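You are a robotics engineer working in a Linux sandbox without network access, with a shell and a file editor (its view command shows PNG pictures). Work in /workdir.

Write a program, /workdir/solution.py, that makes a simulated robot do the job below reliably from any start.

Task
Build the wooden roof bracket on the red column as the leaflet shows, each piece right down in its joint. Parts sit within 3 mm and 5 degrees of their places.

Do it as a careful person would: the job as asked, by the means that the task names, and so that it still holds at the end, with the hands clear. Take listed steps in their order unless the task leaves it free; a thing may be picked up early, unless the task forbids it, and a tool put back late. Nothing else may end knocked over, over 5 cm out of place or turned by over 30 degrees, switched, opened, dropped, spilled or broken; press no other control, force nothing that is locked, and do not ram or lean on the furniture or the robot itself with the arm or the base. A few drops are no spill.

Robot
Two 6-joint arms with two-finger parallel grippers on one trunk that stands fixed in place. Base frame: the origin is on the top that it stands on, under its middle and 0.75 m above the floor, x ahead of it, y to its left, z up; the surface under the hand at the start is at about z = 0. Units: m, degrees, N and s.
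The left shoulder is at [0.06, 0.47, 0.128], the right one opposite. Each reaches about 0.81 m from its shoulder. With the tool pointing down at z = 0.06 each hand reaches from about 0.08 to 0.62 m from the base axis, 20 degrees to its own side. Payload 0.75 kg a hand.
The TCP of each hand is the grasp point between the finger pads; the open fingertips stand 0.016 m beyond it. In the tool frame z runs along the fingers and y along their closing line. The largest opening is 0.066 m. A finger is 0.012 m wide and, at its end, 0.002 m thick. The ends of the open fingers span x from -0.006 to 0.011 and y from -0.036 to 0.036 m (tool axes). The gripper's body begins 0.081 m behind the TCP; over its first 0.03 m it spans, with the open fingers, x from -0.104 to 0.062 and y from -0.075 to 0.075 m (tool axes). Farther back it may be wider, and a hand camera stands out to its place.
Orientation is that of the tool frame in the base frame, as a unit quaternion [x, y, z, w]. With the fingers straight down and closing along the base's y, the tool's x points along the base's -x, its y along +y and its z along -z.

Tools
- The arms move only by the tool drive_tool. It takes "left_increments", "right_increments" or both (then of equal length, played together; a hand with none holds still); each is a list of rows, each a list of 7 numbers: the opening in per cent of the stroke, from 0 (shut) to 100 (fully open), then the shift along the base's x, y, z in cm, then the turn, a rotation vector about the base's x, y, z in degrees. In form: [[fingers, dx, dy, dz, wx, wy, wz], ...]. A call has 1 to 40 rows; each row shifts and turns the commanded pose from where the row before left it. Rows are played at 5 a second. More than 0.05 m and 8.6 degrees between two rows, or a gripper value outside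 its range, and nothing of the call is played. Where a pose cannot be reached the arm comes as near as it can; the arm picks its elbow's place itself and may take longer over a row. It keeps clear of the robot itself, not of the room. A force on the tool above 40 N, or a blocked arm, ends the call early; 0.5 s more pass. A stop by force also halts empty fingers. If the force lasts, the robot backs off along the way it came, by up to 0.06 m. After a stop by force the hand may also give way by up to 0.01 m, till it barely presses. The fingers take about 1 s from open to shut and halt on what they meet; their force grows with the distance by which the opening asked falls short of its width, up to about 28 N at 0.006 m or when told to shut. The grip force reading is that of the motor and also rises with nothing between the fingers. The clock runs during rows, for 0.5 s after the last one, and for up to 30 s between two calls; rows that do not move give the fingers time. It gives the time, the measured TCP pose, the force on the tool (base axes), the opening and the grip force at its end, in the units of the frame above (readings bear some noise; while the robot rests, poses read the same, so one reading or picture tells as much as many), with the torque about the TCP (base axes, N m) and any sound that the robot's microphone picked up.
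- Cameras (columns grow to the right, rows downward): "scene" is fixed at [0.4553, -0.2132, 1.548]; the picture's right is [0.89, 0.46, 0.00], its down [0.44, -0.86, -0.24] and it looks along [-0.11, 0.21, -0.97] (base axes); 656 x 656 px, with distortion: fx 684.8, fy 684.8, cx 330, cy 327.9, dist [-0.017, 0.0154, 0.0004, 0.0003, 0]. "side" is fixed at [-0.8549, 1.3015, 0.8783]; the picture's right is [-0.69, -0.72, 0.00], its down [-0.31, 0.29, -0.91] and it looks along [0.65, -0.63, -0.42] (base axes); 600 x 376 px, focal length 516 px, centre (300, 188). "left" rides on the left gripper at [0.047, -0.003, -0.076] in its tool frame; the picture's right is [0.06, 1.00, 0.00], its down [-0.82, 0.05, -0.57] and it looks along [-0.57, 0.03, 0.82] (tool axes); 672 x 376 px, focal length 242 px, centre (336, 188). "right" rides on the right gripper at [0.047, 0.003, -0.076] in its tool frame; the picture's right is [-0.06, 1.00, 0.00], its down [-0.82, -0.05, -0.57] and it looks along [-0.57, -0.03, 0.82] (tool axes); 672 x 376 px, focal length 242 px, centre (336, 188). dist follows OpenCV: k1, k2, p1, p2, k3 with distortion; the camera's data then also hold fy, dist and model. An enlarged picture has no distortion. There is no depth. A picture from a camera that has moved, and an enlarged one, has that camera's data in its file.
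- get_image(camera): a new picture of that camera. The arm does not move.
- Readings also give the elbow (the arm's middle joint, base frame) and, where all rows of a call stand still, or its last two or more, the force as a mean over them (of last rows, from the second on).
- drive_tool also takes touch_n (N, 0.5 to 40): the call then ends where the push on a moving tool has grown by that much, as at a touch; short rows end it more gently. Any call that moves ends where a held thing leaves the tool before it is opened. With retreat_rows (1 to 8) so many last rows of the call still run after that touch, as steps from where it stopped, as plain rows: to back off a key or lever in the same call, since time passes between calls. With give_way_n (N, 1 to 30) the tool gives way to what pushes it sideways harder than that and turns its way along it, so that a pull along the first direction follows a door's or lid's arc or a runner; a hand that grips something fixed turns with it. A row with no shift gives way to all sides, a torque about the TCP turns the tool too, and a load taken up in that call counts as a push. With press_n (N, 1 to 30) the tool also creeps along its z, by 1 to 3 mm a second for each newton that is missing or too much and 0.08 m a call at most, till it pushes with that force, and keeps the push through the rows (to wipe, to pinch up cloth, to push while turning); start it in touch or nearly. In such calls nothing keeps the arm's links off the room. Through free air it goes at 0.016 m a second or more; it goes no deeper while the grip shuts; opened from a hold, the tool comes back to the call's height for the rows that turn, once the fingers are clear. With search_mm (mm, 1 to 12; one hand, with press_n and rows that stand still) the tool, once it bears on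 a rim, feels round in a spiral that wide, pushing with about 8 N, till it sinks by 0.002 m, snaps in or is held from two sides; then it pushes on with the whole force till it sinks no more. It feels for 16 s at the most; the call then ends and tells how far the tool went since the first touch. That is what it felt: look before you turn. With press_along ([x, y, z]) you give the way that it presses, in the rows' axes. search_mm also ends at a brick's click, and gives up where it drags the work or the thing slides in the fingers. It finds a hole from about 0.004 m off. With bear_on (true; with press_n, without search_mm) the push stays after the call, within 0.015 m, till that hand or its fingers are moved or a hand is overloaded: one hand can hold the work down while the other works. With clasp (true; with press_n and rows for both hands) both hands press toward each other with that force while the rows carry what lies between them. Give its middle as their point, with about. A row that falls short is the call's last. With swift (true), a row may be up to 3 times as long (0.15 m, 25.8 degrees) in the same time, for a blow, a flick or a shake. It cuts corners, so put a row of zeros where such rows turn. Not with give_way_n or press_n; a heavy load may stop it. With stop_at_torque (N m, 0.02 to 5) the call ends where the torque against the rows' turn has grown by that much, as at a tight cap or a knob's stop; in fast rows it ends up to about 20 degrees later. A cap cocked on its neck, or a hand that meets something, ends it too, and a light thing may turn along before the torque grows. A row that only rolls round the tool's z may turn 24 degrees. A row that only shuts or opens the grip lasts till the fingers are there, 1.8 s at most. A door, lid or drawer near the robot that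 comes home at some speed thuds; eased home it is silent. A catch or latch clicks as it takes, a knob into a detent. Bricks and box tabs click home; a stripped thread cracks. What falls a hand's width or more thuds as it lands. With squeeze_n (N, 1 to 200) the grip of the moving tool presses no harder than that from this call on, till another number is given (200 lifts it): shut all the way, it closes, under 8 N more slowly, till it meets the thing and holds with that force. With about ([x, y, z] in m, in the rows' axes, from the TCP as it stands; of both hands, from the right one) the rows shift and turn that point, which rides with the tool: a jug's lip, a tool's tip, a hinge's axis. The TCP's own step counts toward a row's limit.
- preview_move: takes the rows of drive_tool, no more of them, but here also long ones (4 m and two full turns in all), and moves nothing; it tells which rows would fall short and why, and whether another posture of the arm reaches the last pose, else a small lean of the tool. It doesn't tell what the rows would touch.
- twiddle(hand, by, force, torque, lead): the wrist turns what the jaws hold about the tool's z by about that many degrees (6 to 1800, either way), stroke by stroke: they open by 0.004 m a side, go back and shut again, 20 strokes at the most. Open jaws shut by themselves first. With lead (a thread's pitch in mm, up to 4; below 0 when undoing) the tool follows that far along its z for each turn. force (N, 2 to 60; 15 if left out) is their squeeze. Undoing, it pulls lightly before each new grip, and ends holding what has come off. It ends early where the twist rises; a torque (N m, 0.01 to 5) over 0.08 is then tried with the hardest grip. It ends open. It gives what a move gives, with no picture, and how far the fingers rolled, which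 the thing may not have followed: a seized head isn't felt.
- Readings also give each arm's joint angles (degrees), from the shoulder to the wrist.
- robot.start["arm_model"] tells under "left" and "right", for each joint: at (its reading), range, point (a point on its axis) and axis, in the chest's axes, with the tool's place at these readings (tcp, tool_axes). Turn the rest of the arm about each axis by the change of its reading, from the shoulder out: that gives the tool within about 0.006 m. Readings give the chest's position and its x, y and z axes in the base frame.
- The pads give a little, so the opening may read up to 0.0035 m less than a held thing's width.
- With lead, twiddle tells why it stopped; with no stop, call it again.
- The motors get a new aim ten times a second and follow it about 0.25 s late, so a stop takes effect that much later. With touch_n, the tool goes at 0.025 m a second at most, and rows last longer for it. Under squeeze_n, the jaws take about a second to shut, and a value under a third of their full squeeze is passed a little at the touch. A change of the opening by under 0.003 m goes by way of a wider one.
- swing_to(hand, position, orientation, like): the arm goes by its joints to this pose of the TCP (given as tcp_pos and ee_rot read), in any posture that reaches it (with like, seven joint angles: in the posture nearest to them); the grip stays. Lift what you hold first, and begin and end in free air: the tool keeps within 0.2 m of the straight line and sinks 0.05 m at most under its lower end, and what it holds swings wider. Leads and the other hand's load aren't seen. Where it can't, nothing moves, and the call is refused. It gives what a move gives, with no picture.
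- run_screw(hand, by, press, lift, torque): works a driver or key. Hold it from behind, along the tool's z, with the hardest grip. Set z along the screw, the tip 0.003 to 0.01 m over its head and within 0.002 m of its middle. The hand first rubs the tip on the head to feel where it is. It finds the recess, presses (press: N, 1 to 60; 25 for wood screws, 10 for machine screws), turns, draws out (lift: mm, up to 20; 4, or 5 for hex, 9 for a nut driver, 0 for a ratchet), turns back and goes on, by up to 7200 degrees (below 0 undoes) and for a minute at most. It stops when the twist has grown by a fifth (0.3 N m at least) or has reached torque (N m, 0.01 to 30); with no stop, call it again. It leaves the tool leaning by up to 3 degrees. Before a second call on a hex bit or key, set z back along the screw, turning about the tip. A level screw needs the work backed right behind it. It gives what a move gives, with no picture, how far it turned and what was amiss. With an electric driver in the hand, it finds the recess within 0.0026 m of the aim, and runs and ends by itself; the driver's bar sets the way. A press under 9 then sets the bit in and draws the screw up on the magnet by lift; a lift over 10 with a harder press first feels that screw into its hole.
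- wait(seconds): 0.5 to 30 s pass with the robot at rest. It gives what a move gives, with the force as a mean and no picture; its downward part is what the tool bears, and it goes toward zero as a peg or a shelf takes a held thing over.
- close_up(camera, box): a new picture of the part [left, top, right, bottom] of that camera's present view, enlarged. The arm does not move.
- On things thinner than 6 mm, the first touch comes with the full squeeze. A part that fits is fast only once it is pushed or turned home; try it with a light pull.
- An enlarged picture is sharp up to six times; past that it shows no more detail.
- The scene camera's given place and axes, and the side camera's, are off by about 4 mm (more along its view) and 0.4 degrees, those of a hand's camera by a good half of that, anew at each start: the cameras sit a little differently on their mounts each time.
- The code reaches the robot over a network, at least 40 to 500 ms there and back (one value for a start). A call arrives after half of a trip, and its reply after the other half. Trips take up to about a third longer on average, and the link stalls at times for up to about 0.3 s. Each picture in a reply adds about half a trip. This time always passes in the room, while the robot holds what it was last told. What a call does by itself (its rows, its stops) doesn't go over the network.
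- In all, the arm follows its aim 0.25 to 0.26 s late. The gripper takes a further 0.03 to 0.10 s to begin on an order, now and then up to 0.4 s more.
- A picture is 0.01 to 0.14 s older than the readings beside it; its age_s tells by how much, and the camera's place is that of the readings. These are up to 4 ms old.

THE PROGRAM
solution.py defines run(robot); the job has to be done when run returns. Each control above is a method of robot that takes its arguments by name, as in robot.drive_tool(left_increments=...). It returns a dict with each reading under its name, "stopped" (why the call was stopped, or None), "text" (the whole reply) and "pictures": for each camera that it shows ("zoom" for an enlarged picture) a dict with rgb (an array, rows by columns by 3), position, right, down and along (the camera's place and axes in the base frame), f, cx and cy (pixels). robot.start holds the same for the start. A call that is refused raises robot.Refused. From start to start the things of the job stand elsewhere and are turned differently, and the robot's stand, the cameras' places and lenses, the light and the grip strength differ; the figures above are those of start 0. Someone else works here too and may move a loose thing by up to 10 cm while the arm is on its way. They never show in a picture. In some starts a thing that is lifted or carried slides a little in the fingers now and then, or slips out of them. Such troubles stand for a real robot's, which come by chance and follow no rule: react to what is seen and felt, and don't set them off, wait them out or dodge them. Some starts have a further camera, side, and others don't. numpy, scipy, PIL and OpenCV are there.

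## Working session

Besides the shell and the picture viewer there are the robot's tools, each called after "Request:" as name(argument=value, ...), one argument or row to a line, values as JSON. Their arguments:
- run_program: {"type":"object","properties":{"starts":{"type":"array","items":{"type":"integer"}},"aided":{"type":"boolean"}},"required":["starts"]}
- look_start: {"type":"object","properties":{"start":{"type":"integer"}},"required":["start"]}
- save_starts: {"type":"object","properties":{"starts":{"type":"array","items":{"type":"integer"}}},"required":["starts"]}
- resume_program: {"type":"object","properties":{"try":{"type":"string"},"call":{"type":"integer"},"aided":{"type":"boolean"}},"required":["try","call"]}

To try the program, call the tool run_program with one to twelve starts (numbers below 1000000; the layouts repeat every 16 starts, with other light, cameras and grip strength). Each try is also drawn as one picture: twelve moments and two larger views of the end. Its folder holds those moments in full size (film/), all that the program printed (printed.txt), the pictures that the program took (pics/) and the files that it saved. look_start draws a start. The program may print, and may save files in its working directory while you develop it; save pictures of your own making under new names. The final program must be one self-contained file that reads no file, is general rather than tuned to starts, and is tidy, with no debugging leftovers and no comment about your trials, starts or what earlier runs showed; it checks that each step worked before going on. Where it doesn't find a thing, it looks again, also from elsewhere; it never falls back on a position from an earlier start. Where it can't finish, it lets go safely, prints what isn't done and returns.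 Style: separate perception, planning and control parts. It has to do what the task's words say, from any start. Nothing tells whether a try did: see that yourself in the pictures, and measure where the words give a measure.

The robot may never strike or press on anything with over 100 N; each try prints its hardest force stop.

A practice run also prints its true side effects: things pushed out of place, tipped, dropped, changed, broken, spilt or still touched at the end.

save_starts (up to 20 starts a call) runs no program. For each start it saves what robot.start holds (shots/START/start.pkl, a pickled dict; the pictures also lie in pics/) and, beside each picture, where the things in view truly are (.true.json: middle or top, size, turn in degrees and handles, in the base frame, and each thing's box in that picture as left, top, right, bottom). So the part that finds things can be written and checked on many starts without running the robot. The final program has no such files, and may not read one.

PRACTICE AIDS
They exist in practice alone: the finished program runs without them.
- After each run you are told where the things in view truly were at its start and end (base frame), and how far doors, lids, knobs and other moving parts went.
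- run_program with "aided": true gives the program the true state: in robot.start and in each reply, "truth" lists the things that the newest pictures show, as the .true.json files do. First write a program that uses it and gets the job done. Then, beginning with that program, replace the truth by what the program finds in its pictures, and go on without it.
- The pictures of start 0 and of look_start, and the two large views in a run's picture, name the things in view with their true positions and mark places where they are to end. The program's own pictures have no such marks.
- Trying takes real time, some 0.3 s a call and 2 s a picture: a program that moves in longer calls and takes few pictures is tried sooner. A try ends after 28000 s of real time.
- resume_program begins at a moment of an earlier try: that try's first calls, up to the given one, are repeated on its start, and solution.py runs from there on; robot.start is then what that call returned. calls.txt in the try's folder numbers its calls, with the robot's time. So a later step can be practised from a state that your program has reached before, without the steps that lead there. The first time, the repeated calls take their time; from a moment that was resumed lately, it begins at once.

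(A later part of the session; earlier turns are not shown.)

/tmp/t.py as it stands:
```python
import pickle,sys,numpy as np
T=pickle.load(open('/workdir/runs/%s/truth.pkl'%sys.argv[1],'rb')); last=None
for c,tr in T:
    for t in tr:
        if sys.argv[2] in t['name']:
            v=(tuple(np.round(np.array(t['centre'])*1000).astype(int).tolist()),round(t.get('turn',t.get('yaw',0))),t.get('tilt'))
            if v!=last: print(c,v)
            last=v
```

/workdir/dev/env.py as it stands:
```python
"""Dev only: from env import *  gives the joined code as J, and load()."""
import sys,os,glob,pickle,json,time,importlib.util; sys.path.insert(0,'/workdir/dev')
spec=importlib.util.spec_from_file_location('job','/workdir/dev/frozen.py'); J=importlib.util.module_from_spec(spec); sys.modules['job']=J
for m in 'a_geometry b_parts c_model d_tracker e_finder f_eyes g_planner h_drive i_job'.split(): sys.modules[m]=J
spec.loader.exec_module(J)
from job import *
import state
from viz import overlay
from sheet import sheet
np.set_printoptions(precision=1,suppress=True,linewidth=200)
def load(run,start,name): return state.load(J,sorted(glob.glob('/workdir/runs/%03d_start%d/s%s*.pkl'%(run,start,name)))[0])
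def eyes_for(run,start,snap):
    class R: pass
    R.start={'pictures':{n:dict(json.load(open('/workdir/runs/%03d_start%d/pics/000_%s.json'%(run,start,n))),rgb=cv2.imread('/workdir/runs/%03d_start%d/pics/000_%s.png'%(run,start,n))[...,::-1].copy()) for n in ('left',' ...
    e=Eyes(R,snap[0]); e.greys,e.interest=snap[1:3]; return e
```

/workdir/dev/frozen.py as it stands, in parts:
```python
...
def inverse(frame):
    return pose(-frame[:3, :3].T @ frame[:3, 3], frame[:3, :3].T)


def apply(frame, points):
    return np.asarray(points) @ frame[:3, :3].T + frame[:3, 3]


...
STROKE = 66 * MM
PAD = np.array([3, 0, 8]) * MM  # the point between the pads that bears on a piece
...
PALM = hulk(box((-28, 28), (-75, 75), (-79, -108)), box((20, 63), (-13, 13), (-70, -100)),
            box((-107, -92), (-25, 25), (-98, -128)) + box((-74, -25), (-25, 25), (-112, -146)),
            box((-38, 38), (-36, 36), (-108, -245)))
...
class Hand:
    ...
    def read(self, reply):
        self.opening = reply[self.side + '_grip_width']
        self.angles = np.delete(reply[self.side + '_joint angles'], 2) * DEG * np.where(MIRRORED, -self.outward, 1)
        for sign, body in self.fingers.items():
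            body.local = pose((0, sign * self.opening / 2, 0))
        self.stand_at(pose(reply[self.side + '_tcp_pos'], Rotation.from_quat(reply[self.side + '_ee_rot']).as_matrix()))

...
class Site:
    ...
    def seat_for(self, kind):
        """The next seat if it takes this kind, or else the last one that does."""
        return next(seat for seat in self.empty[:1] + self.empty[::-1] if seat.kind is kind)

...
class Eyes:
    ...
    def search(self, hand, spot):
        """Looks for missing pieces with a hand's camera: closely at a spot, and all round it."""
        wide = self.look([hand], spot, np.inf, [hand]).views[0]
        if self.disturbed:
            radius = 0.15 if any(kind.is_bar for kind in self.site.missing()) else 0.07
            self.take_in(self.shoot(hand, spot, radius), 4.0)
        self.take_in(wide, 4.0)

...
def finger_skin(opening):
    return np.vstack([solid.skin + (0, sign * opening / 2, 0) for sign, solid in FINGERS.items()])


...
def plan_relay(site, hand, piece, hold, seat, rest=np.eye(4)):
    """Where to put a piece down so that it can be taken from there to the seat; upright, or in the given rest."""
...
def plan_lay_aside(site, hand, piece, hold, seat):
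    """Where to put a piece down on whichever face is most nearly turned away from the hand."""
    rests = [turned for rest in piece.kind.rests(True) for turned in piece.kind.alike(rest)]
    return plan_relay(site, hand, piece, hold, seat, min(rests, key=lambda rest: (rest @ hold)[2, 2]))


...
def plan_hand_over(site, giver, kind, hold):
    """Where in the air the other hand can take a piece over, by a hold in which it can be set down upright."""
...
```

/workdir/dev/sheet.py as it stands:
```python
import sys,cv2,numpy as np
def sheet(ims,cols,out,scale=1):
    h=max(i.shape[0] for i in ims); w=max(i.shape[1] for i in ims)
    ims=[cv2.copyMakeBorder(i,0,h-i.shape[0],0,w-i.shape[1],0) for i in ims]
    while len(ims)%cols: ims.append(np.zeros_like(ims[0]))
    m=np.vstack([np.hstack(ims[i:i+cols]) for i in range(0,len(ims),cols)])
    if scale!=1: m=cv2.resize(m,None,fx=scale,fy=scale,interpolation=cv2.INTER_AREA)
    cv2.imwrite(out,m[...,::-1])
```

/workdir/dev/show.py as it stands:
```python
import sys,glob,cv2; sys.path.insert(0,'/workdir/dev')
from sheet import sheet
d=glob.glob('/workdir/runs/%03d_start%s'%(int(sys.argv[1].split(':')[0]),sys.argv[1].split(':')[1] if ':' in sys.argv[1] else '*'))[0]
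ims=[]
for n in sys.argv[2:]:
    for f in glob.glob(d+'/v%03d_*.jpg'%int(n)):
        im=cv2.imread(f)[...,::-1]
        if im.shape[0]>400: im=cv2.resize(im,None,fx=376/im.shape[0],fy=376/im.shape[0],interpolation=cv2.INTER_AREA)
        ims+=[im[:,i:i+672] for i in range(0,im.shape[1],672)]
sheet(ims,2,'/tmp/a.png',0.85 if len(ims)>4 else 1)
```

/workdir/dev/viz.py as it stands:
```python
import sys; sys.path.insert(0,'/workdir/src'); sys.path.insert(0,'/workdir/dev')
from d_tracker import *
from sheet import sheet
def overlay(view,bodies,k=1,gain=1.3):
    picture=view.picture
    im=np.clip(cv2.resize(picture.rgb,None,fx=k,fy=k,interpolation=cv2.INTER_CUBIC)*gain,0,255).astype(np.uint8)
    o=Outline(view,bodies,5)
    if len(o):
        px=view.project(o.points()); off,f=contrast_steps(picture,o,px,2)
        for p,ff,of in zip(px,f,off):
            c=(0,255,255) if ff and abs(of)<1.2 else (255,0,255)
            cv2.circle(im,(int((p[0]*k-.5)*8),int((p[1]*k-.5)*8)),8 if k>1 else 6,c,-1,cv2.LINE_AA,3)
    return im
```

```bash
cd /workdir; awk '{n=substr($1,2)+0} n>=192 && n<=300' runs/036_start518/log.txt | cut -c1-200; echo; awk '{n=substr($1,2)+0} n>=610 && n<=665' runs/036_start518/log.txt | cut -c1-200;  python3 /tmp/t.py 036_start518 "short green" | head -20
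```

```text
c192 v50 inhand 0.90 pad [-44.3 -0.1 11.5] axis z [19.7 0.2 -53.8] w 14.8
c192 FIT right 3 short blue arm [307.3 -17.1 106. ] cost 0.9
c193 travel left off [1.1 0.4 0.7]
c194 travel right off [-1.3 -1.1 -1.5]
c195 v51 F r d[7 4 1] t[1 -1 -5] held 0.94 built 0.95 ERR [-8.3 11.2 61.5 -4.3 4.3 1.2] L[0.5 0. -0.1]
c199 v52 F held 0.94 l d[15 16 -5] t[-2 1 -2] built 0.92 ERR [0.3 0.5 33.5 -1.6 1.5 0.3] L[-0. 0.4 -0.3]
c200 settle 1 True [0.1 0.4 -0.5 0.3 -0.8 -0.9]
c202 v53 held 0.89 built 0.82 ERR [0.5 -0.3 25.9 -1.1 1.2 -0.2] L[0. 0.2 -0. ]
c204 sink 2 True 1.0
c206 v54 held 0.92 built 0.60 ERR [1.4 -0.2 17.3 0.2 1. -0.2] L[0.2 0.1 -0.2]
c210 settle 4 True [0.1 0.9 -0.3 -0.6 -0.9 0.2]
c212 v55 held 0.86 built 0.57 ERR [1.3 -0.2 15.6 -0.6 3.2 0.3] L[1.9 1. -0.5]
c215 settle 3 True [-0.7 0.4 0.1 0.6 -0.8 -0.6]
c217 v56 held 0.91 built 0.59 ERR [0.9 0.1 14.2 0.4 0.4 -0.1] L[1.4 -0. -0.4]
c222 sink 5 False 2.9
c224 v57 held 0.85 built 0.59 ERR [1.8 -0.8 14.9 -0.6 2.4 0. ] L[1.7 1.4 -0.6]
c227 v58 held 0.92 built 0.81 ERR [-3.8 3.5 25.5 0.4 -1.7 -0.6] L[-0. -0.2 -0. ]
c231 settle 4 True [0.6 0.2 0.4 -0.2 0.9 0.2]
c233 v59 held 0.90 built 0.56 ERR [1.4 -2.5 26.1 -2.4 0.7 1.3] L[0.9 2.7 -1.2]
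c237 settle 4 True [0.7 0.5 -0.2 1. -0.4 -0.1]
c239 v60 held 0.89 built 0.82 ERR [-1.1 2.9 24.7 -0.3 -0.5 -1.1] L[-0.2 0.1 -0.3]
c244 settle 5 True [0.6 -0.7 -0.2 -0.1 0.4 0.2]
c246 v61 held 0.85 built 0.69 ERR [-0.2 -0.6 25.8 -1.2 0.8 0.3] L[0.2 0.9 -0.7]
c247 settle 1 True [-0.7 -0. -0.1 0.4 -0.5 -0.1]
c249 v62 held 0.85 built 0.70 ERR [0.8 0.1 25.5 -1.4 -0. 0.3] L[-0.2 1.3 -0.8]
c251 sink 2 True -0.5
c253 v63 held 0.90 built 0.85 ERR [0.4 0.9 14.4 0.8 -0.7 -0.4] L[0.2 0.2 -0.1]
c259 settle 6 True [0.4 0.9 0.1 -0.6 0.9 -0. ]
c261 v64 held 0.89 built 0.56 ERR [2.1 -2.2 17.1 0.3 1.2 0.5] L[1.6 0.4 -0.9]
c266 settle 5 True [-0.6 -0.2 -0.1 -0.3 -0.2 0.7]
c268 v65 held 0.93 built 0.52 ERR [1.6 0.6 14.7 -0.5 1.9 -0.2] L[2.5 1.1 -1. ]
c275 settle 7 True [-0.5 0.8 0.2 0. -1. 0.2]
c277 v66 held 0.89 built 0.55 ERR [1.7 1.1 14.7 -0.7 2.3 -0.3] L[3.2 2. -1. ]
c289 settle 12 False [-0.7 0.8 -0.1 0.5 -1.4 -0.2]
c291 v67 held 0.79 built 0.56 ERR [0.2 0.6 14.1 -1.5 1.2 -2.3] L[3.2 2. -0. ]
c294 v68 held 0.83 built 0.82 ERR [-5.4 3. 33.2 1.1 -2.7 0.4] L[-0.2 -0.6 0.1]

c613 v212 FOUND 13 missing {'short green arm': 1} tilted [] TRUE []
c614 travel left off [0.2 -1.5 -2.6]
c615 v213 F l d[2 3 10] t[1 1 -1] loose 0.87
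c616 v214 FOUND 13 missing {'short green arm': 1} tilted [] TRUE []
c616 v215 FOUND 13 missing {'short green arm': 1} tilted [] TRUE []
c617 travel left off [0.4 2.3 0.6]
c618 v216 F l d[-5 6 -1] t[-2 2 -1] loose 0.89
c619 v217 FOUND 13 missing {'short green arm': 1} tilted [] TRUE []
c619 v218 FOUND 13 missing {'short green arm': 1} tilted [] TRUE []
c620 travel left off [-0.4 -0.1 1.5]
c621 v219 F l d[-8 -6 7] t[-3 2 0]
c622 v220 FOUND 13 missing {'short green arm': 1} tilted [] TRUE []
c622 v221 FOUND 13 missing {'short green arm': 1} tilted [] TRUE []
c623 travel right off [-1.7 3.2 2.5]
c624 v222 F r d[4 -2 1] t[1 1 -3]
c625 v223 FOUND 13 missing {'short green arm': 1} tilted [] TRUE []
c625 v224 FOUND 13 missing {'short green arm': 1} tilted [] TRUE []
c626 travel left off [-3.3 0.5 -3.2]
c627 v225 F l d[6 15 2] t[-1 3 -1] loose 0.88 built 0.72 L[0. -0. 0.]
c628 v226 FOUND 13 missing {'short green arm': 1} tilted [] TRUE []
c628 v227 FOUND 13 missing {'short green arm': 1} tilted [] TRUE []
c629 travel left off [1.3 1. 2.1]
c630 v228 F l d[0 16 4] t[-3 -1 -2] loose 0.74
c631 v229 FOUND 13 missing {'short green arm': 1} tilted [] TRUE []
c631 v230 FOUND 13 missing {'short green arm': 1} tilted [] TRUE []
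c632 travel left off [-0.2 0.6 -3. ]
c633 v231 F l d[-2 8 10] t[1 1 -1] loose 0.87
c634 v232 FOUND 13 missing {'short green arm': 1} tilted [] TRUE []
c634 v233 FOUND 13 missing {'short green arm': 1} tilted [] TRUE []
c635 travel left off [0. 0.8 1.6]
c636 v234 F l d[9 13 0] t[0 2 -1]
c637 v235 FOUND 13 missing {'short green arm': 1} tilted [] TRUE []
c637 v236 FOUND 13 missing {'short green arm': 1} tilted [] TRUE []
c638 travel left off [0.7 2. -4.1]
c639 v237 F l d[4 14 2] t[0 1 -1]
c640 v238 FOUND 13 missing {'short green arm': 1} tilted [] TRUE []
c640 v239 FOUND 13 missing {'short green arm': 1} tilted [] TRUE []
c641 travel right off [0.9 2.5 1.9]
c642 v240 F r d[3 2 0] t[1 1 -4]
c643 v241 FOUND 13 missing {'short green arm': 1} tilted [] TRUE []
c643 v242 FOUND 13 missing {'short green arm': 1} tilted [] TRUE []
c644 travel right off [-4.1 0.7 -3.2]
c645 v243 F r d[5 2 0] t[2 2 -3] loose 0.81 built 0.76 L[-0.2 0.4 0.1]
c646 v244 FOUND 14 missing {} tilted [('short green arm', 99)] TRUE []
c646 v245 FOUND 14 missing {} tilted [('short green arm', 99)] TRUE []
c646 PICK left short green arm [286.2 85. 54.5] cost 10.0 tool z [-28.6 -49.6 -0. ] pad [21.7 3. 11. ] manner 0 t 1064
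c647 travel right off [-0.4 2.3 2.2]
c648 travel left off [-2.6 0.2 -1.9]
c649 v246 F FAILED l d[6 15 1] t[0 1 -1] loose 0.05 built 0.78 L[-0.2 0.4 0.1]
c650 v247 F l d[7 15 1] t[1 3 -1] loose 0.94 built 0.78 L[0.2 0. 0.2]
c651 v248 FOUND 13 missing {'short green arm': 1} tilted [] TRUE []
c651 v249 FOUND 13 missing {'short green arm': 1} tilted [] TRUE []
c651 SETBACK the short green arm is not where it was
c653 travel left off [0.8 1.1 1.9]
c654 travel right off [-0.7 0.5 -3.8]
c660 v250 FOUND 14 missing {'large block': 1} tilted [('short green arm', 155)] TRUE []
c661 travel left off [-1.7 -0.6 -2. ]
c662 v251 F l d[-9 21 3] t[-2 0 1] loose 0.13 built 0.21
c663 v252 FOUND 14 missing {'large block': 1} tilted [('short green arm', 158)] TRUE []
c663 v253 FOUND 14 missing {'large block': 1} tilted [('short green arm', 158)] TRUE []
c664 travel left off [0.4 2.2 1.3]
1 ((288, 105, 14), 172, 0)
123 ((278, 107, 66), 172, 0)
124 ((278, 107, 67), 172, 0)
125 ((303, -23, 162), 107, 3)
128 ((304, -22, 143), 108, 1)
131 ((304, -20, 135), 108, 0)
132 ((305, -22, 135), 108, 1)
136 ((305, -22, 130), 108, 1)
137 ((305, -22, 127), 108, 1)
140 ((305, -23, 123), 108, 1)
141 ((305, -22, 122), 108, 1)
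144 ((305, -22, 120), 108, 0)
157 ((300, -7, 120), 108, 0)
207 ((301, -7, 120), 108, 0)
208 ((301, -7, 120), 108, 1)
210 ((301, -7, 120), 108, 2)
213 ((301, -7, 120), 108, 1)
214 ((301, -7, 120), 108, 2)
215 ((301, -7, 121), 108, 2)
218 ((301, -6, 120), 108, 2)
```

```bash
cd /workdir; python3 /tmp/t.py 036_start518 "short green" | tail -5;  python3 /tmp/t.py 036_start518 "large" | tail -4; cat > /tmp/m.py <<'E'
import pickle,numpy as np,sys
M,L=pickle.load(open('/workdir/runs/%s/moves.pkl'%sys.argv[1],'rb'))
for c,side,r in M:
    if int(sys.argv[2])<=c<=int(sys.argv[3]): print(c,side,np.round(np.array(r[side+'_tcp_pos'])*1000),r[side+'_joint angles'],r[side+'_force'],round(r[side+'_grip_width']*1000,1))
E
python3 /tmp/m.py 036_start518 644 656; sed -n '646,656p' runs/036_start518/calls.txt; python3 dev/show.py 036:518 246 247; grep -h "left the tool" runs/0[0-3]*/printed.txt | wc -l
```

```text
382 ((303, -9, 133), 109, 25)
383 ((303, -9, 133), 109, 26)
386 ((303, -9, 135), 109, 28)
388 ((304, -16, 120), 109, 0)
652 ((328, 10, 120), 85, 0)
378 ((305, -21, 102), -162, 2)
379 ((305, -22, 102), -163, 1)
388 ((306, -22, 102), -161, 0)
652 ((328, 4, 102), 175, 0)
644 right [ 324. -103.  186.] [54.3, 21.9, 0.0, 67.9, -0.1, 94.4, -16.7] [-7.8, -10.6, -2.9] 65.8
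647 right [ 350. -545.  272.] [-14.6, -11.0, 0.0, 93.7, 0.0, 97.2, -0.1] [10.8, -1.9, 5.2] 65.8
648 left [280.  39. 123.] [66.8, 31.2, 0.0, 65.5, -9.4, 89.6, -5.9] [-6.1, 14.4, -4.8] 39.6
652 left [158. 792. 257.] [-72.2, -3.7, 0.0, 88.8, -1.5, 95.6, -0.8] [3.1, 8.6, 2.8] 39.6
653 left [  9. 766. 272.] [-99.9, -10.8, 0.0, 93.6, 0.1, 96.9, 0.2] [-2.7, 10.1, 4.6] 39.6
654 right [   7. -765.  266.] [-100.1, -10.7, 0.0, 94.5, 0.0, 96.6, 0.1] [-1.8, -11.0, 6.3] 65.8
646 1064.7 s close_up
647 1080.2 s drive_tool
648 1083.5 s drive_tool
649 1083.6 s close_up
650 1083.9 s close_up
651 1084.2 s close_up
652 1096.6 s drive_tool
653 1098.9 s drive_tool
654 1102.8 s drive_tool
655 1102.9 s close_up
656 1103.0 s close_up
8
```

View /tmp/a.png

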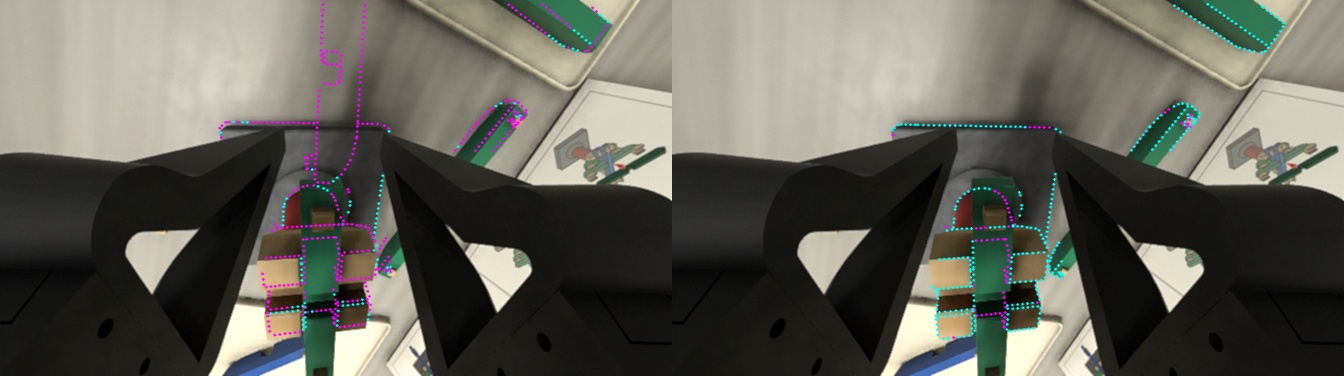

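```bash
cd /workdir; cat > /tmp/s.py <<'E'
import glob,re,pickle,numpy as np,os
n=0;starts=0
for f in sorted(glob.glob('/workdir/runs/0*_start*/log.txt')):
    L=open(f).read().split('\n'); d=os.path.dirname(f)
    if not os.path.exists(d+'/moves.pkl'): continue
    try: M,_=pickle.load(open(d+'/moves.pkl','rb'))
    except Exception: continue
    fits=[l for l in L if ' FIT ' in l]
    if not fits: continue
    starts+=1
    col=np.array([float(x) for x in re.search(r'\[(.*?)\]',fits[0]).group(1).split()])
    last='';k=0
    for l in L:
        if re.search(' (PICK|FIT|PUT|HANDOVER) ',l): last=' '.join(l.split()[:6])
        if ' PICK ' in l: k+=1; pk=re.search(r'\[(.*?)\]',l); pk=pk and np.array([float(x) for x in pk.group(1).split()])
        if 'TEXT' in l and 'left the tool' in l:
            c=int(l.split()[0][1:]); m=[x for x in M if x[0]==c][0]; p=np.array(m[2][m[1]+'_tcp_pos'])*1000
            print(d.split('/')[-1],'pick#',k,last,re.search(r'row \d+',l).group(0),'dist col %.0f z %.0f'%(np.linalg.norm((p-col)[:2]),p[2]),'from pick %.0f'%np.linalg.norm((p-pk)[:2]),'pick-col %.0f'%np.linalg.norm((col-pk)[:2]))
print(starts)
E
python3 /tmp/s.py; grep -l "left the tool" runs/0*/log.txt | wc -l; ls runs/0*/log.txt | wc -l; grep -H "left the tool" runs/0[0-2]*/log.txt | cut -c1-60,100-170
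```

```text
032_start37 pick# 14 c644 FIT left 14 green beam row 11 dist col 246 z 264 from pick 40 pick-col 282
032_start42 pick# 1 c21 FIT right 1 large block row 10 dist col 106 z 136 from pick 180 pick-col 281
034_start512 pick# 1 c21 FIT right 1 large block row 8 dist col 450 z 227 from pick 19 pick-col 462
034_start513 pick# 10 c302 FIT left 8 long green row 9 dist col 220 z 196 from pick 58 pick-col 277
034_start517 pick# 14 c500 PUT right row 5 dist col 149 z 52 from pick 151 pick-col 117
036_start518 pick# 2 c48 PICK right large block [394.1 row 6 dist col 133 z 80 from pick 2 pick-col 133
036_start713 pick# 24 c1041 HANDOVER left [223.1 -102.3 251.1] row 6 dist col 204 z 370 from pick 319 pick-col 125
20
7
39
```

```bash
cd /workdir; grep -H -i "slip\|left the tool" runs/0[0-3]*/printed.txt | grep -v "^runs/03[46]" | cut -c1-170 | head -30; ls runs | cut -c1-3 | uniq -c | awk '{printf "%s:%s ",$2,$1}'; echo; grep -H -i "slip" runs/0[0-2]*/log.txt runs/03[0-3]*/log.txt | cut -c1-150 | head -20
```

```text
runs/007_start0/printed.txt:STOP stopped in row 1 (right hand): the held thing left the tool; the commanded pose is now the measured one
runs/030_start14/printed.txt:Setback: the blue beam has slipped out.
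runs/030_start6/printed.txt:Setback: the short blue arm has slipped out.
runs/032_start37/printed.txt:Setback: the left arm was stopped: stopped in row 11 (left hand): the held thing left the tool; the commanded pose is now the measured one.
runs/032_start42/printed.txt:Setback: the right arm was stopped: stopped in row 10 (right hand): the held thing left the tool; the commanded pose is now the measured one.
runs/035_start1012/printed.txt:Setback: the right arm was stopped: stopped in row 8 (right hand): the held thing left the tool; the commanded pose is now the measured one
002:1 003:1 004:1 005:1 006:1 007:1 008:1 009:1 010:1 011:1 012:1 014:1 015:1 016:2 017:12 018:1 019:1 020:1 021:4 022:1 023:2 024:1 025:1 026:1 027:4 028:2 029:4 030:8 031:1 032:8 033:1 034:4 035:4 036:8 
runs/030_start14/log.txt:c616 SETBACK the blue beam has slipped out
runs/030_start6/log.txt:c90 SETBACK the short blue arm has slipped out
```

```bash
cd /workdir; grep -E "CHAOS|SETBACK|PICK|PUT|HANDOVER|FIT|TEXT|FOUND|END|SEAT" runs/036_start512/log.txt | awk '{n=substr($1,2)+0} n>=430' | grep -v "no room to put" | cut -c1-250 | uniq | head -40; python3 /tmp/t.py 036_start512 "long green" | tail -12
```

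```text
c430 FIT left 7 small block [284.4 106.6 127.8] cost 0.8
c452 v105 built 0.94 SEAT [0.2 0.1 0.2 0.2 0. -0.4] 0.98 each 80/86 141/154 176/186 195/210 248/271 202/215 129/130 324/329 L[-0.3 -0.2 -0.8]
c452 PICK left long green arm [332.8 351.1 15.9] cost 3.5 tool z [ 0. 0. -57.3] pad [-23. 0. 12.] manner 0 t 720
c460 FIT left 8 long green arm [335.2 106.7 140.2] cost 1.0
c461 CHAOS drop long green arm [333.7 346.9 185.7]
c462 TEXT left joints allow a turn about the tool's z of: [200.0, -140.0] | heard: thud
c463 SETBACK the long green arm has slipped out
c476 v109 FOUND 8 missing {} tilted [('long green arm', 180)] TRUE []
c476 PICK left long green arm [332.4 347.6 16.3] cost 10.5 tool z [0. 0. 57.3] pad [20. 0. 7.5] manner 0 t 755
c487 HANDOVER left [228.6 -53.6 288.6] cost 2.6 pad [23. -0. 12.] z [-0. 0. -57.3]
c501 PUT right
c513 PICK left long green arm [122.9 -3.9 14. ] cost 3.5 tool z [ 0. 0. -57.3] pad [-23. 0. 12.] manner 0 t 827
c524 FIT left 8 long green arm [335.2 106.7 140.2] cost 0.9
c693 v182 built 0.78 SEAT [-3.4 -0.1 0. 0.4 -0. -0.2] 0.59 each 83/91 161/190 115/141 114/122 98/109 160/168 96/115 191/221 336/566 L[0.1 0.3 0.1]
c695 v183 built 0.83 SEAT [-5.7 -0.3 -0.3 -0.5 0. -0. ] 0.66 each 135/144 118/134 73/90 88/90 77/81 107/119 73/87 133/147 256/387 L[-0.2 0.1 -0. ]
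c695 SETBACK the long green arm is not down in its joint
c695 PICK left long green arm [336.2 100.9 153.8] cost 2.7 tool z [ 9.9 0. -56.4] pad [-23. 0. 12.] manner 0 t 945
c704 FIT left 8 long green arm [335.8 106.6 140. ] cost 1.0
c705 CHAOS drop long green arm [334.1 109.4 202.2]
c707 SETBACK the long green arm has slipped out
c720 v187 FOUND 7 missing {'small block': 2, 'long green arm': 1} tilted [] TRUE [('long green arm', [342, 100, 148], 180)]
c724 v189 FOUND 8 missing {'small block': 1, 'long green arm': 1} tilted [] TRUE [('long green arm', [342, 100, 148], 180)]
c724 v190 FOUND 9 missing {'long green arm': 1} tilted [('small block', 33)] TRUE [('long green arm', [342, 100, 148], 180)]
c728 v192 FOUND 9 missing {'long green arm': 1} tilted [('small block', 33)] TRUE [('long green arm', [342, 100, 148], 180)]
c728 v193 FOUND 10 missing {} tilted [('small block', 33), ('long green arm', 178)] TRUE [('long green arm', [342, 100, 148], 180)]
c728 PICK right small block [322.6 -394.4 10. ] cost 3.8 tool z [19.6 0. -53.8] pad [0. 0. 13.5] manner 0 t 1019
c737 FIT right 4 small block [336.5 55.3 127.9] cost 1.2
c761 SETBACK the small block has shifted in the fingers
c764 END cpu 164.954133566 built 5 t 1080.8
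745 ((345, 103, 148), -86, 175)
746 ((346, 98, 148), -87, 170)
747 ((345, 96, 149), -88, 168)
749 ((346, 95, 149), -88, 166)
750 ((346, 94, 149), -88, 165)
751 ((346, 93, 149), -88, 164)
752 ((347, 93, 149), -88, 163)
754 ((347, 92, 149), -89, 163)
756 ((346, 92, 149), -89, 163)
762 ((334, 98, 149), -90, 173)
763 ((339, 104, 148), -92, 178)
764 ((368, 104, 139), -84, 136)
```

```bash
cd /workdir; awk '{n=substr($1,2)+0} n>=520 && n<=695' runs/036_start512/log.txt | cut -c1-170 | awk 'NR<=34 || NR>70'; python3 /tmp/t.py 036_start512 "long green" | awk '$1>520 && $1<700' | awk 'NR%5==0' | tr '\n' ' '
```

```text
c521 settle 1 True [-0.7 -0. -0.1 -0. 0.1 0.1]
c524 v120 inhand 0.71 pad [-21.3 -0.2 11.2] axis z [ 0.1 -1.1 -57.3] w 15.1
c524 FIT left 8 long green arm [335.2 106.7 140.2] cost 0.9
c525 travel left off [1.6 -2.3 0.9]
c526 v121 F l d[-5 -10 1] t[2 0 3] held 0.79 built 0.92 ERR [11.4 2.9 49.3 -2.5 4.4 -0.2] L[0. -0.5 -1. ]
c530 v122 F held 0.60 r d[-11 -9 -5] t[-2 1 -1] built 0.89 ERR [-0.3 1.6 17.2 -0.8 0.5 0.1] L[-0.1 -0.1 -1. ]
c531 v123 inhand 0.69 pad [21.3 0.1 11. ] axis z [-0.2 0.7 -57.3] w 15.1
c533 v124 F l d[-5 -9 1] t[2 -1 2] held 0.63 r d[-11 -9 -5] t[-2 1 -2] built 0.89 ERR [0.4 1.6 17.2 -0.4 0.6 0.1] L[-0.2 0.2 -0.6]
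c535 settle 2 True [-0.9 0.3 -0.2 0.1 0.7 -0. ]
c537 v125 held 0.59 built 0.85 ERR [0.9 0.3 11.4 -0.6 -0.1 0.3] L[0. 0.1 -0.3]
c538 v126 inhand 0.71 pad [23.9 0.2 11.4] axis z [ 0.5 1.3 -57.3] w 15.1
c540 v127 F l d[-6 -10 1] t[2 0 2] held 0.61 r d[-11 -9 -5] t[-2 1 -2] built 0.92 ERR [1.4 0.2 11.3 -1.3 0.2 0.2] L[0. -0.2 -0.6]
c541 settle 1 True [-0.7 0.2 -0. 0.8 0.1 -0.7]
c543 v128 held 0.59 built 0.85 ERR [0.9 0.1 11.2 -0.7 0.1 0.3] L[-0. -0.3 -0.3]
c544 v129 inhand 0.73 pad [21.6 -0.1 11. ] axis z [ 0.8 -0.2 -57.3] w 15.1
c546 v130 F l d[-6 -10 1] t[2 0 3] held 0.62 r d[-11 -9 -6] t[-2 1 -2] built 0.91 ERR [1.6 0.4 11.3 -0. 0.1 0.3] L[-0. -0.2 -0.9]
c549 settle 3 True [0.2 -0.1 0.7 -0.3 -0.2 0.1]
c551 v131 held 0.58 built 0.85 ERR [-0.6 0.1 10.1 -0.1 0.4 -0. ] L[-0. -0.3 -0.6]
c552 v132 inhand 0.69 pad [18.2 0.1 10.9] axis z [ 1.3 1.1 -57.3] w 15.1
c554 v133 F l d[-6 -10 1] t[2 0 3] held 0.60 r d[-11 -9 -7] t[-2 1 -2] built 0.92 ERR [2.4 -0.2 10.1 -0.6 0.4 -0. ] L[-0.1 -0.2 -0.7]
c558 settle 4 True [-0.2 0.2 -0.1 -0.1 -0.6 -0.1]
c560 v134 held 0.60 built 0.85 ERR [-1.2 -0.4 11.2 -0.5 0.8 0.1] L[-0.2 -0.3 -0.5]
c561 v135 inhand 0.71 pad [16.2 0.2 11.1] axis z [ 0.9 1.5 -57.3] w 15.1
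c563 v136 F l d[-5 -10 1] t[2 0 3] held 0.62 r d[-11 -9 -8] t[-2 1 -2] built 0.92 ERR [2.4 -0.5 11.3 -0.7 0.8 0. ] L[-0. -0.1 -0.8]
c568 settle 5 True [-0.8 0.1 0.1 -0.2 -0.7 -0.3]
c570 v137 held 0.57 built 0.85 ERR [-1.2 0.5 11.1 0.6 0.8 0.1] L[-0.1 -0.2 -0.4]
c571 v138 inhand 0.73 pad [15.2 0.2 11.1] axis z [ 1.1 1.3 -57.3] w 15.1
c573 v139 F l d[-7 -10 1] t[1 0 2] held 0.63 r d[-10 -9 -8] t[-2 1 -2] built 0.84 ERR [-0.2 1.6 11.8 -1. 0.2 0.9] L[0.1 0.2 -0.4]
c575 settle 2 True [-0.2 0.8 0.8 1. 0.7 -0.1]
c577 v140 held 0.58 built 0.84 ERR [-1.7 -1.7 9. -0.2 0.4 -0.6] L[-0. -0.4 -0.2]
c578 v141 inhand 0.74 pad [19.5 -0.6 10.1] axis z [ 1.2 -2.6 -57.2] w 15.1
c580 v142 F l d[-5 -10 1] t[2 0 2] held 0.57 r d[-10 -9 -9] t[-2 1 -2] built 0.91 ERR [-2. -0.1 9.3 4.2 0.6 -0.7] L[-0.1 -0.2 -0.6]
c592 settle 12 False [0.1 -0.7 -0.3 -1.3 -0.1 -0.2]
c594 v143 held 0.59 built 0.85 ERR [-0.2 0.4 11.5 0.9 0.2 0.3] L[-0.1 -0.2 -0.4]
c668 sink 1 True -0.1
c670 v173 held 0.48 built 0.83 ERR [0.1 1.7 3.9 1.1 -0.2 0.1] L[-0.1 -0.1 -0.8]
c671 v174 inhand 0.67 pad [21.2 -0.8 10.7] axis z [-0.4 -4.5 -57.1] w 15.1
c673 v175 F l d[-6 -9 0] t[2 0 3] held 0.60 r d[-10 -8 -11] t[-1 1 -2] built 0.92 ERR [0.8 1.6 4.1 0.4 -0.4 0.2] L[0. -0. -1.]
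c673 sink 0 True 0.6
c676 settle 3 True [0.1 0.3 -0.1 -0.3 0.2 -0. ]
c678 v176 held 0.50 built 0.86 ERR [-0.3 1.8 3.1 0.5 -0.2 0.2] L[0. -0.1 0.2]
c679 v177 inhand 0.69 pad [19.1 -0.7 10.9] axis z [ 0.2 -4.4 -57.1] w 15.1
c681 v178 F l d[-5 -9 1] t[2 0 3] held 0.60 r d[-11 -6 -11] t[-1 1 -2] built 0.88 ERR [1.2 1.7 3.8 0. -0.6 0.3] L[0.3 0.2 -0.7]
c684 settle 3 True [0.1 0.8 -0.3 -0.3 -0. 0.2]
c686 v179 held 0.47 built 0.87 ERR [0.3 1.7 2. 0.9 0.3 0. ] L[-0. -0.3 0.3]
c687 v180 inhand 0.76 pad [18.8 -0.8 10.9] axis z [-0.1 -4.9 -57.1] w 15.1
c689 v181 F l d[-6 -9 -1] t[2 0 3] held 0.60 r d[-12 -6 -11] t[-1 1 -2] built 0.90 ERR [-0.1 1.6 1.8 0.9 0.1 -0. ] L[-0.1 0.1 -0.1]
c689 sink 0 True 0.3
c693 v182 built 0.78 SEAT [-3.4 -0.1 0. 0.4 -0. -0.2] 0.59 each 83/91 161/190 115/141 114/122 98/109 160/168 96/115 191/221 336/566 L[0.1 0.3 0.1]
c695 v183 built 0.83 SEAT [-5.7 -0.3 -0.3 -0.5 0. -0. ] 0.66 each 135/144 118/134 73/90 88/90 77/81 107/119 73/87 133/147 256/387 L[-0.2 0.1 -0. ]
c695 SETBACK the long green arm is not down in its joint
c695 PICK left long green arm [336.2 100.9 153.8] cost 2.7 tool z [ 9.9 0. -56.4] pad [-23. 0. 12.] manner 0 t 945
528 ((338, 101, 166), -90, 179) 548 ((340, 100, 160), -91, 180) 564 ((341, 95, 159), -90, 179) 582 ((341, 96, 160), -91, 178) 604 ((342, 98, 158), -91, 175) 625 ((341, 101, 158), -90, 174) 637 ((341, 101, 159), -90, 174) 651 ((342, 99, 159), -90, 174) 660 ((342, 99, 161), -90, 175) 674 ((341, 98, 150), -89, 176) 685 ((342, 97, 150), -89, 176) 
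```

```bash
cd /workdir; awk '{n=substr($1,2)+0} n>=476 && n<=514' runs/036_start512/log.txt | grep " v[0-9]" | cut -c1-150; echo; grep -E "CHAOS|SETBACK|PICK|PUT|HANDOVER|FOUND|END" runs/036_start711/log.txt | grep -v "no room to put" | cut -c1-230 | uniq | tail -42
```

```text
c476 v109 FOUND 8 missing {} tilted [('long green arm', 180)] TRUE []
c478 v110 F l d[-5 -10 2] t[1 2 3] loose 0.93 built 0.29 L[-0.3 -0.2 -0.8]
c480 v111 loose 0.90 built 0.29 L[-0.3 -0.2 -0.8]
c487 v112 inhand 0.93 pad [-24.7 0.1 8.9] axis z [0.7 0. 57.3] w 14.9
c489 v113 inhand 0.92 pad [-26. 0.1 8.3] axis z [0.7 0.1 57.3] w 14.9
c492 v114 F r d[-17 5 -13] t[-1 2 0] loose 0.65
c494 v115 loose 0.63
c501 v116 inhand 0.51 pad [30.3 0.4 11.8] axis z [ 0.9 3.4 -57.2] w 15.1
c504 v117 F r d[-15 -9 -10] t[0 -1 -1] held 0.52 MOVED [-0.9 -0.1 -7.7 0. -6.6 0.1] built 0.18 ERR [-117.9 213.8 -94.6 -6.  1.1 -179.3] L[-0.3 -0.2 -0

c583 v162 FOUND 7 missing {'small block': 2, 'long green arm': 1, 'long blue arm': 1} tilted [('small block', 67)] TRUE [('small block', [239, -68, 18], 67), ('blue beam', [159, 55, 8], 90)]
c587 v164 FOUND 8 missing {'small block': 1, 'long green arm': 1, 'long blue arm': 1} tilted [('small block', 66), ('small block', 85)] TRUE [('small block', [239, -68, 18], 67), ('blue beam', [159, 55, 8], 90)]
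c587 v165 FOUND 9 missing {'long green arm': 1, 'long blue arm': 1} tilted [('small block', 66), ('small block', 85), ('small block', 107)] TRUE [('small block', [239, -68, 18], 67), ('blue beam', [159, 55, 8], 90)]
c590 v167 FOUND 9 missing {'long green arm': 1, 'long blue arm': 1} tilted [('small block', 66), ('small block', 85), ('small block', 107)] TRUE [('small block', [239, -68, 18], 67), ('blue beam', [159, 55, 8], 90)]
c590 v168 FOUND 9 missing {'long green arm': 1, 'long blue arm': 1} tilted [('small block', 66), ('small block', 85), ('small block', 107)] TRUE [('small block', [239, -68, 18], 67), ('blue beam', [159, 55, 8], 90)]
c593 v170 FOUND 9 missing {'long green arm': 1, 'long blue arm': 1} tilted [('small block', 66), ('small block', 85), ('small block', 107)] TRUE [('small block', [239, -68, 18], 67), ('blue beam', [159, 55, 8], 90)]
c593 v171 FOUND 9 missing {'long green arm': 1, 'long blue arm': 1} tilted [('small block', 66), ('small block', 85), ('small block', 107)] TRUE [('small block', [239, -68, 18], 67), ('blue beam', [159, 55, 8], 90)]
c596 v173 FOUND 10 missing {'long green arm': 1} tilted [('small block', 66), ('small block', 85), ('small block', 107), ('long blue arm', 160)] TRUE [('small block', [239, -68, 18], 67), ('blue beam', [159, 55, 8], 90)]
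c596 v174 FOUND 10 missing {'long green arm': 1} tilted [('small block', 66), ('small block', 85), ('small block', 107), ('long blue arm', 160)] TRUE [('small block', [239, -68, 18], 67), ('blue beam', [159, 55, 8], 90)]
c599 v176 FOUND 10 missing {'long green arm': 1} tilted [('small block', 66), ('small block', 85), ('small block', 107), ('long blue arm', 160)] TRUE [('small block', [239, -68, 18], 67), ('blue beam', [159, 55, 8], 90)]
c599 v177 FOUND 10 missing {'long green arm': 1} tilted [('small block', 66), ('small block', 85), ('small block', 107), ('long blue arm', 160)] TRUE [('small block', [239, -68, 18], 67), ('blue beam', [159, 55, 8], 90)]
c602 v179 FOUND 10 missing {'long green arm': 1} tilted [('small block', 66), ('small block', 87), ('small block', 107), ('long blue arm', 160)] TRUE [('small block', [239, -68, 18], 67), ('blue beam', [159, 55, 8], 90)]
c602 v180 FOUND 10 missing {'long green arm': 1} tilted [('small block', 66), ('small block', 87), ('small block', 107), ('long blue arm', 160)] TRUE [('small block', [239, -68, 18], 67), ('blue beam', [159, 55, 8], 90)]
c605 v182 FOUND 10 missing {'long green arm': 1} tilted [('small block', 66), ('small block', 87), ('small block', 107), ('long blue arm', 169)] TRUE [('small block', [239, -68, 18], 67), ('blue beam', [159, 55, 8], 90)]
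c605 v183 FOUND 10 missing {'long green arm': 1} tilted [('small block', 66), ('small block', 87), ('small block', 107), ('long blue arm', 169)] TRUE [('small block', [239, -68, 18], 67), ('blue beam', [159, 55, 8], 90)]
c608 v185 FOUND 10 missing {'long green arm': 1} tilted [('small block', 66), ('small block', 87), ('small block', 107), ('long blue arm', 170)] TRUE [('small block', [239, -68, 18], 67), ('blue beam', [159, 55, 8], 90)]
c608 v186 FOUND 11 missing {} tilted [('small block', 66), ('small block', 87), ('small block', 107), ('long blue arm', 170), ('long green arm', 33)] TRUE [('small block', [239, -68, 18], 67), ('blue beam', [159, 55, 8], 90)]
c608 PICK right long green arm [283.6 206.8 60.2] cost 10.3 tool z [-14.8 0. -55.3] pad [41.2 0. 14.4] manner 0 t 943
c613 v189 FOUND 10 missing {'long green arm': 1} tilted [('small block', 66), ('small block', 87), ('small block', 107), ('long blue arm', 170)] TRUE [('small block', [239, -68, 18], 67), ('blue beam', [159, 55, 8], 90)]
c613 v190 FOUND 10 missing {'long green arm': 1} tilted [('small block', 66), ('small block', 87), ('small block', 107), ('long blue arm', 170)] TRUE [('small block', [239, -68, 18], 67), ('blue beam', [159, 55, 8], 90)]
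c613 SETBACK the long green arm is not where it was
c620 v191 FOUND 9 missing {'small block': 2} tilted [('small block', 66), ('long blue arm', 170), ('long green arm', 180)] TRUE [('small block', [239, -68, 18], 67), ('blue beam', [159, 55, 8], 90)]
c624 v193 FOUND 9 missing {'small block': 2} tilted [('small block', 66), ('long blue arm', 164), ('long green arm', 180)] TRUE [('small block', [239, -68, 18], 67), ('blue beam', [159, 55, 8], 90)]
c624 v194 FOUND 9 missing {'small block': 2} tilted [('small block', 66), ('long blue arm', 164), ('long green arm', 180)] TRUE [('small block', [239, -68, 18], 67), ('blue beam', [159, 55, 8], 90)]
c627 v196 FOUND 9 missing {'small block': 2} tilted [('small block', 66), ('long blue arm', 168), ('long green arm', 180)] TRUE [('small block', [239, -68, 18], 67), ('blue beam', [159, 55, 8], 90)]
c627 v197 FOUND 9 missing {'small block': 2} tilted [('small block', 66), ('long blue arm', 168), ('long green arm', 180)] TRUE [('small block', [239, -68, 18], 67), ('blue beam', [159, 55, 8], 90)]
c630 v199 FOUND 9 missing {'small block': 2} tilted [('small block', 66), ('long blue arm', 168), ('long green arm', 179)] TRUE [('small block', [239, -68, 18], 67), ('blue beam', [159, 55, 8], 90)]
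c630 v200 FOUND 9 missing {'small block': 2} tilted [('small block', 66), ('long blue arm', 168), ('long green arm', 179)] TRUE [('small block', [239, -68, 18], 67), ('blue beam', [159, 55, 8], 90)]
c633 v202 FOUND 9 missing {'small block': 2} tilted [('small block', 66), ('long blue arm', 172), ('long green arm', 179)] TRUE [('small block', [239, -68, 18], 67), ('blue beam', [159, 55, 8], 90)]
c633 v203 FOUND 9 missing {'small block': 2} tilted [('small block', 66), ('long blue arm', 172), ('long green arm', 179)] TRUE [('small block', [239, -68, 18], 67), ('blue beam', [159, 55, 8], 90)]
c636 v205 FOUND 9 missing {'small block': 2} tilted [('small block', 66), ('long blue arm', 172), ('long green arm', 178)] TRUE [('small block', [239, -68, 18], 67), ('blue beam', [159, 55, 8], 90)]
c636 v206 FOUND 9 missing {'small block': 2} tilted [('small block', 66), ('long blue arm', 172), ('long green arm', 178)] TRUE [('small block', [239, -68, 18], 67), ('blue beam', [159, 55, 8], 90)]
c640 v208 FOUND 9 missing {'small block': 2} tilted [('small block', 66), ('long blue arm', 172), ('long green arm', 178)] TRUE [('small block', [239, -68, 18], 67), ('blue beam', [159, 55, 8], 90)]
c640 v209 FOUND 9 missing {'small block': 2} tilted [('small block', 66), ('long blue arm', 172), ('long green arm', 178)] TRUE [('small block', [239, -68, 18], 67), ('blue beam', [159, 55, 8], 90)]
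c640 PICK left small block [-9.6 144.7 8.8] cost 3.2 tool z [ 9.9 0. -56.4] pad [0. 0. 13.5] manner 0 t 1028
c654 SETBACK the bracket is not where it was
c662 v216 FOUND 8 missing {'small block': 2} tilted [('small block', 66), ('long blue arm', 172), ('long green arm', 178)] TRUE [('small block', [9, 772, 258], 10), ('small block', [239, -68, 18], 67), ('blue beam', [159, 55, 8], 
c665 v218 FOUND 8 missing {'small block': 2} tilted [('small block', 66), ('long blue arm', 175), ('long green arm', 178)] TRUE [('small block', [239, -68, 18], 67), ('blue beam', [159, 55, 8], 90)]
c665 v219 FOUND 8 missing {'small block': 2} tilted [('small block', 66), ('long blue arm', 175), ('long green arm', 178)] TRUE [('small block', [239, -68, 18], 67), ('blue beam', [159, 55, 8], 90)]
c668 v221 FOUND 8 missing {'small block': 2} tilted [('small block', 65), ('long blue arm', 172), ('long green arm', 178)] TRUE [('small block', [239, -68, 18], 67), ('blue beam', [159, 55, 8], 90)]
c668 v222 FOUND 10 missing {} tilted [('small block', 65), ('long blue arm', 172), ('long green arm', 178)] TRUE [('small block', [239, -68, 18], 67), ('blue beam', [159, 55, 8], 90)]
c670 END cpu 179.764809385 built 4 t 1103.1
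```

```bash
cd /workdir; python3 /tmp/t.py 036_start512 "long green" | awk '$1>458 && $1<527' | tr '\n' ' '; python3 /tmp/m.py 036_start512 486 503 | cut -c1-120; python3 dev/show.py 036:512 110 112 113 114 115 116
```

```text
459 ((338, 360, 75), -1, 1) 461 ((339, 355, 185), -3, 1) 462 ((340, 359, 18), 0, 0) 485 ((340, 359, 18), 0, 1) 486 ((340, 358, 73), 0, 0) 488 ((230, -44, 291), -40, 88) 490 ((231, -45, 292), -40, 88) 491 ((231, -46, 292), -40, 88) 499 ((231, -46, 291), -40, 89) 500 ((231, -45, 292), -40, 89) 502 ((95, -118, 283), -90, 176) 503 ((132, 25, 61), -90, 175) 505 ((134, 36, 30), -91, 176) 506 ((134, 34, 23), -91, 176) 507 ((134, 34, 19), -91, 176) 508 ((134, 33, 14), -91, 177) 512 ((134, 33, 14), -91, 180) 522 ((135, 33, 14), -91, 180) 523 ((134, 35, 68), -91, 179) 525 ((337, 111, 198), -91, 176) 486 left [322. 358.  80.] [24.7, -6.9, 0.0, 127.6, -2.6, 58.2, 28.7] [1.5, -0.4, -7.3] 14.9
488 left [217. -30. 284.] [50.6, 20.8, 0.0, 86.4, 89.2, 78.5, -11.1] [-5.7, 9.5, -0.8] 14.9
490 right [ 394. -410.  299.] [43.0, -24.7, 0.0, 133.4, -88.4, 67.0, 34.6] [0.7, 1.5, 5.9] 26.9
491 right [ 186. -139.  277.] [93.0, -24.2, 0.0, 146.5, -120.4, 55.9, 47.0] [-1.3, 1.3, 4.6] 26.9
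493 right [ 249. -106.  292.] [65.7, -20.5, 0.0, 140.3, -168.4, 33.7, 81.3] [-5.0, -6.3, -3.5] 26.9
495 right [261. -92. 294.] [66.7, -17.7, 0.0, 135.8, -159.9, 30.6, 74.3] [-2.2, -7.1, -3.4] 26.9
496 right [261. -90. 293.] [66.7, -17.3, 0.0, 135.5, -159.9, 30.6, 74.3] [-3.7, -7.2, -3.3] 26.9
497 right [261. -90. 293.] [66.7, -17.3, 0.0, 135.5, -160.1, 30.6, 74.4] [-5.2, -6.9, -2.3] 26.9
498 right [261. -89. 294.] [66.7, -17.2, 0.0, 135.4, -160.0, 30.6, 74.3] [-2.8, -8.9, -1.1] 15.1
499 left [218. -32. 285.] [50.6, 21.0, 0.0, 86.0, 89.5, 78.4, -11.1] [-5.9, 7.2, -1.5] 26.3
500 left [256.  10. 290.] [43.5, 19.8, 0.0, 87.1, 87.8, 84.9, -11.7] [10.4, -12.0, -1.0] 26.3
502 right [ 104. -174.  301.] [81.4, -10.2, 0.0, 87.3, 0.2, 102.6, -7.1] [-0.6, -8.1, -9.4] 15.0
503 right [138. -31.  80.] [81.4, 20.4, 0.0, 90.9, -3.5, 67.3, -7.5] [-0.2, 2.1, 4.2] 15.0
```

View /tmp/a.png

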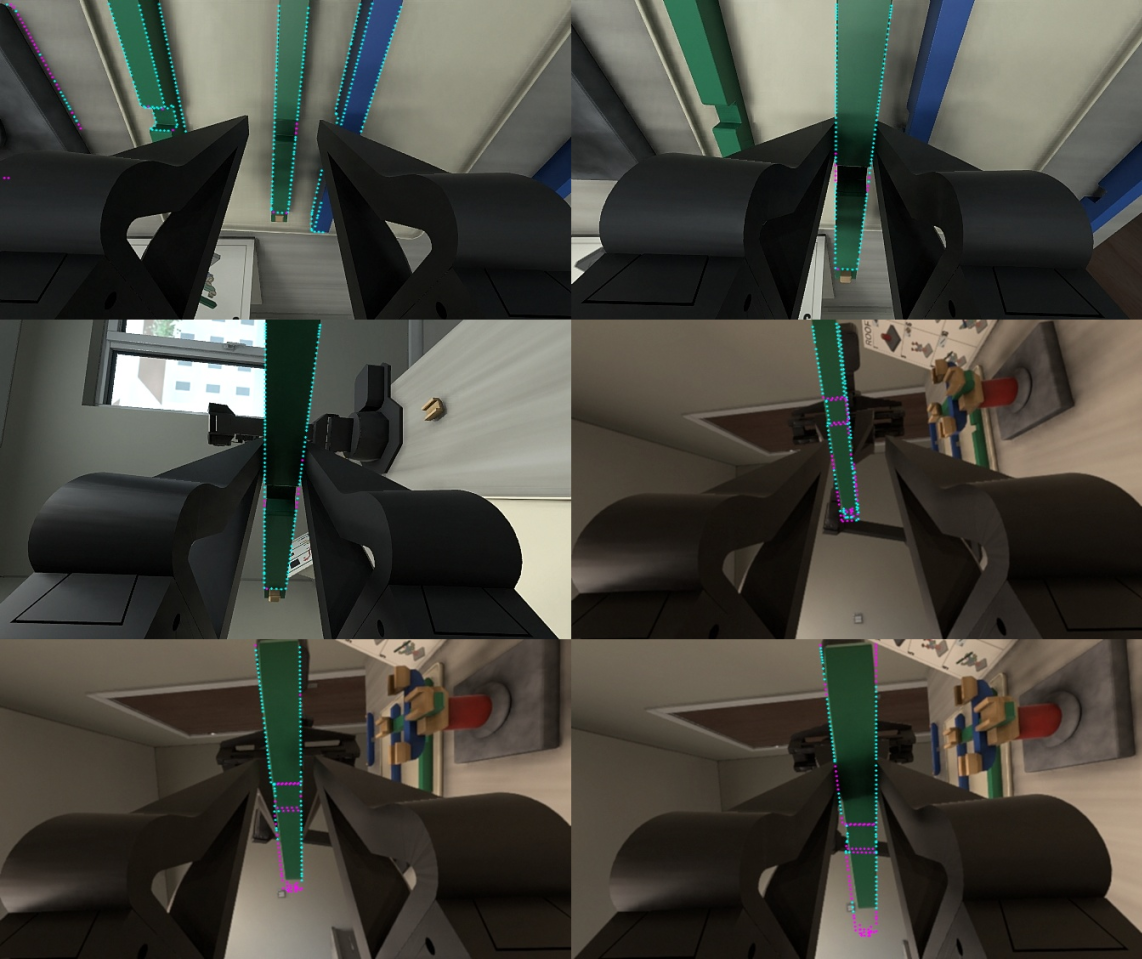

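```bash
cd /workdir/dev; tail -22 ../runs/036_start512/log.txt | cut -c1-170 | head -8; cat > t.py <<'E'
from env import *
for run,start,name in ((36,512,'0762_adv'),(36,711,'0668_adv')):
    try: site=load(run,start,name)[0]
    except Exception as e: print(sorted(glob.glob('/workdir/runs/%03d_start%d/s*adv*'%(run,start)))[-2:]); continue
    hand=[h for h in site.hands if h.held][0]; p=hand.held; hold=inverse(p.local); seat=site.seat_for(p.kind)
    print(apply(hold,PAD)*1000,hold[:3,2]*10,hand.opening, 'low',apply(hold, np.vstack([finger_skin(STROKE), PALM.skin]))[:, 2].min()*1000)
    print(plan_relay(site,hand,p,hold,seat).cost,plan_lay_aside(site,hand,p,hold,seat).cost,plan_hand_over(site,hand,p.kind,hold).cost)
E
python3 t.py
```

```text
c759 v200 inhand 0.57 pad [12.1 -0.1 -6.6] axis z [40.4 -0.3 -40.6] w 23.3
c761 v201 F r d[-9 -2 3] t[-2 1 -4] held 0.72 l d[-9 13 -27] t[3 -7 1] built 0.42 ERR [-1.8 -8.7 34.3 3.8 27.1 6.1] L[-0.4 -1.5 -0.8]
c761 SETBACK the small block has shifted in the fingers
c762 SETBACK there is no room to put the small block down
c762 SETBACK there is no room to put the small block down
c762 SETBACK there is no room to put the small block down
c762 SETBACK there is no room to put the small block down
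c762 SETBACK there is no room to put the small block down
[11.3 -0.1 -6.8] [ 6.9 -0.1 -7.3] 0.0233 low -16.461609909915058
inf inf inf
[-5.  10.3  5.5] [-1.6 -0.1 -9.9] 0.066 low -3.038882411203687
inf inf inf
```

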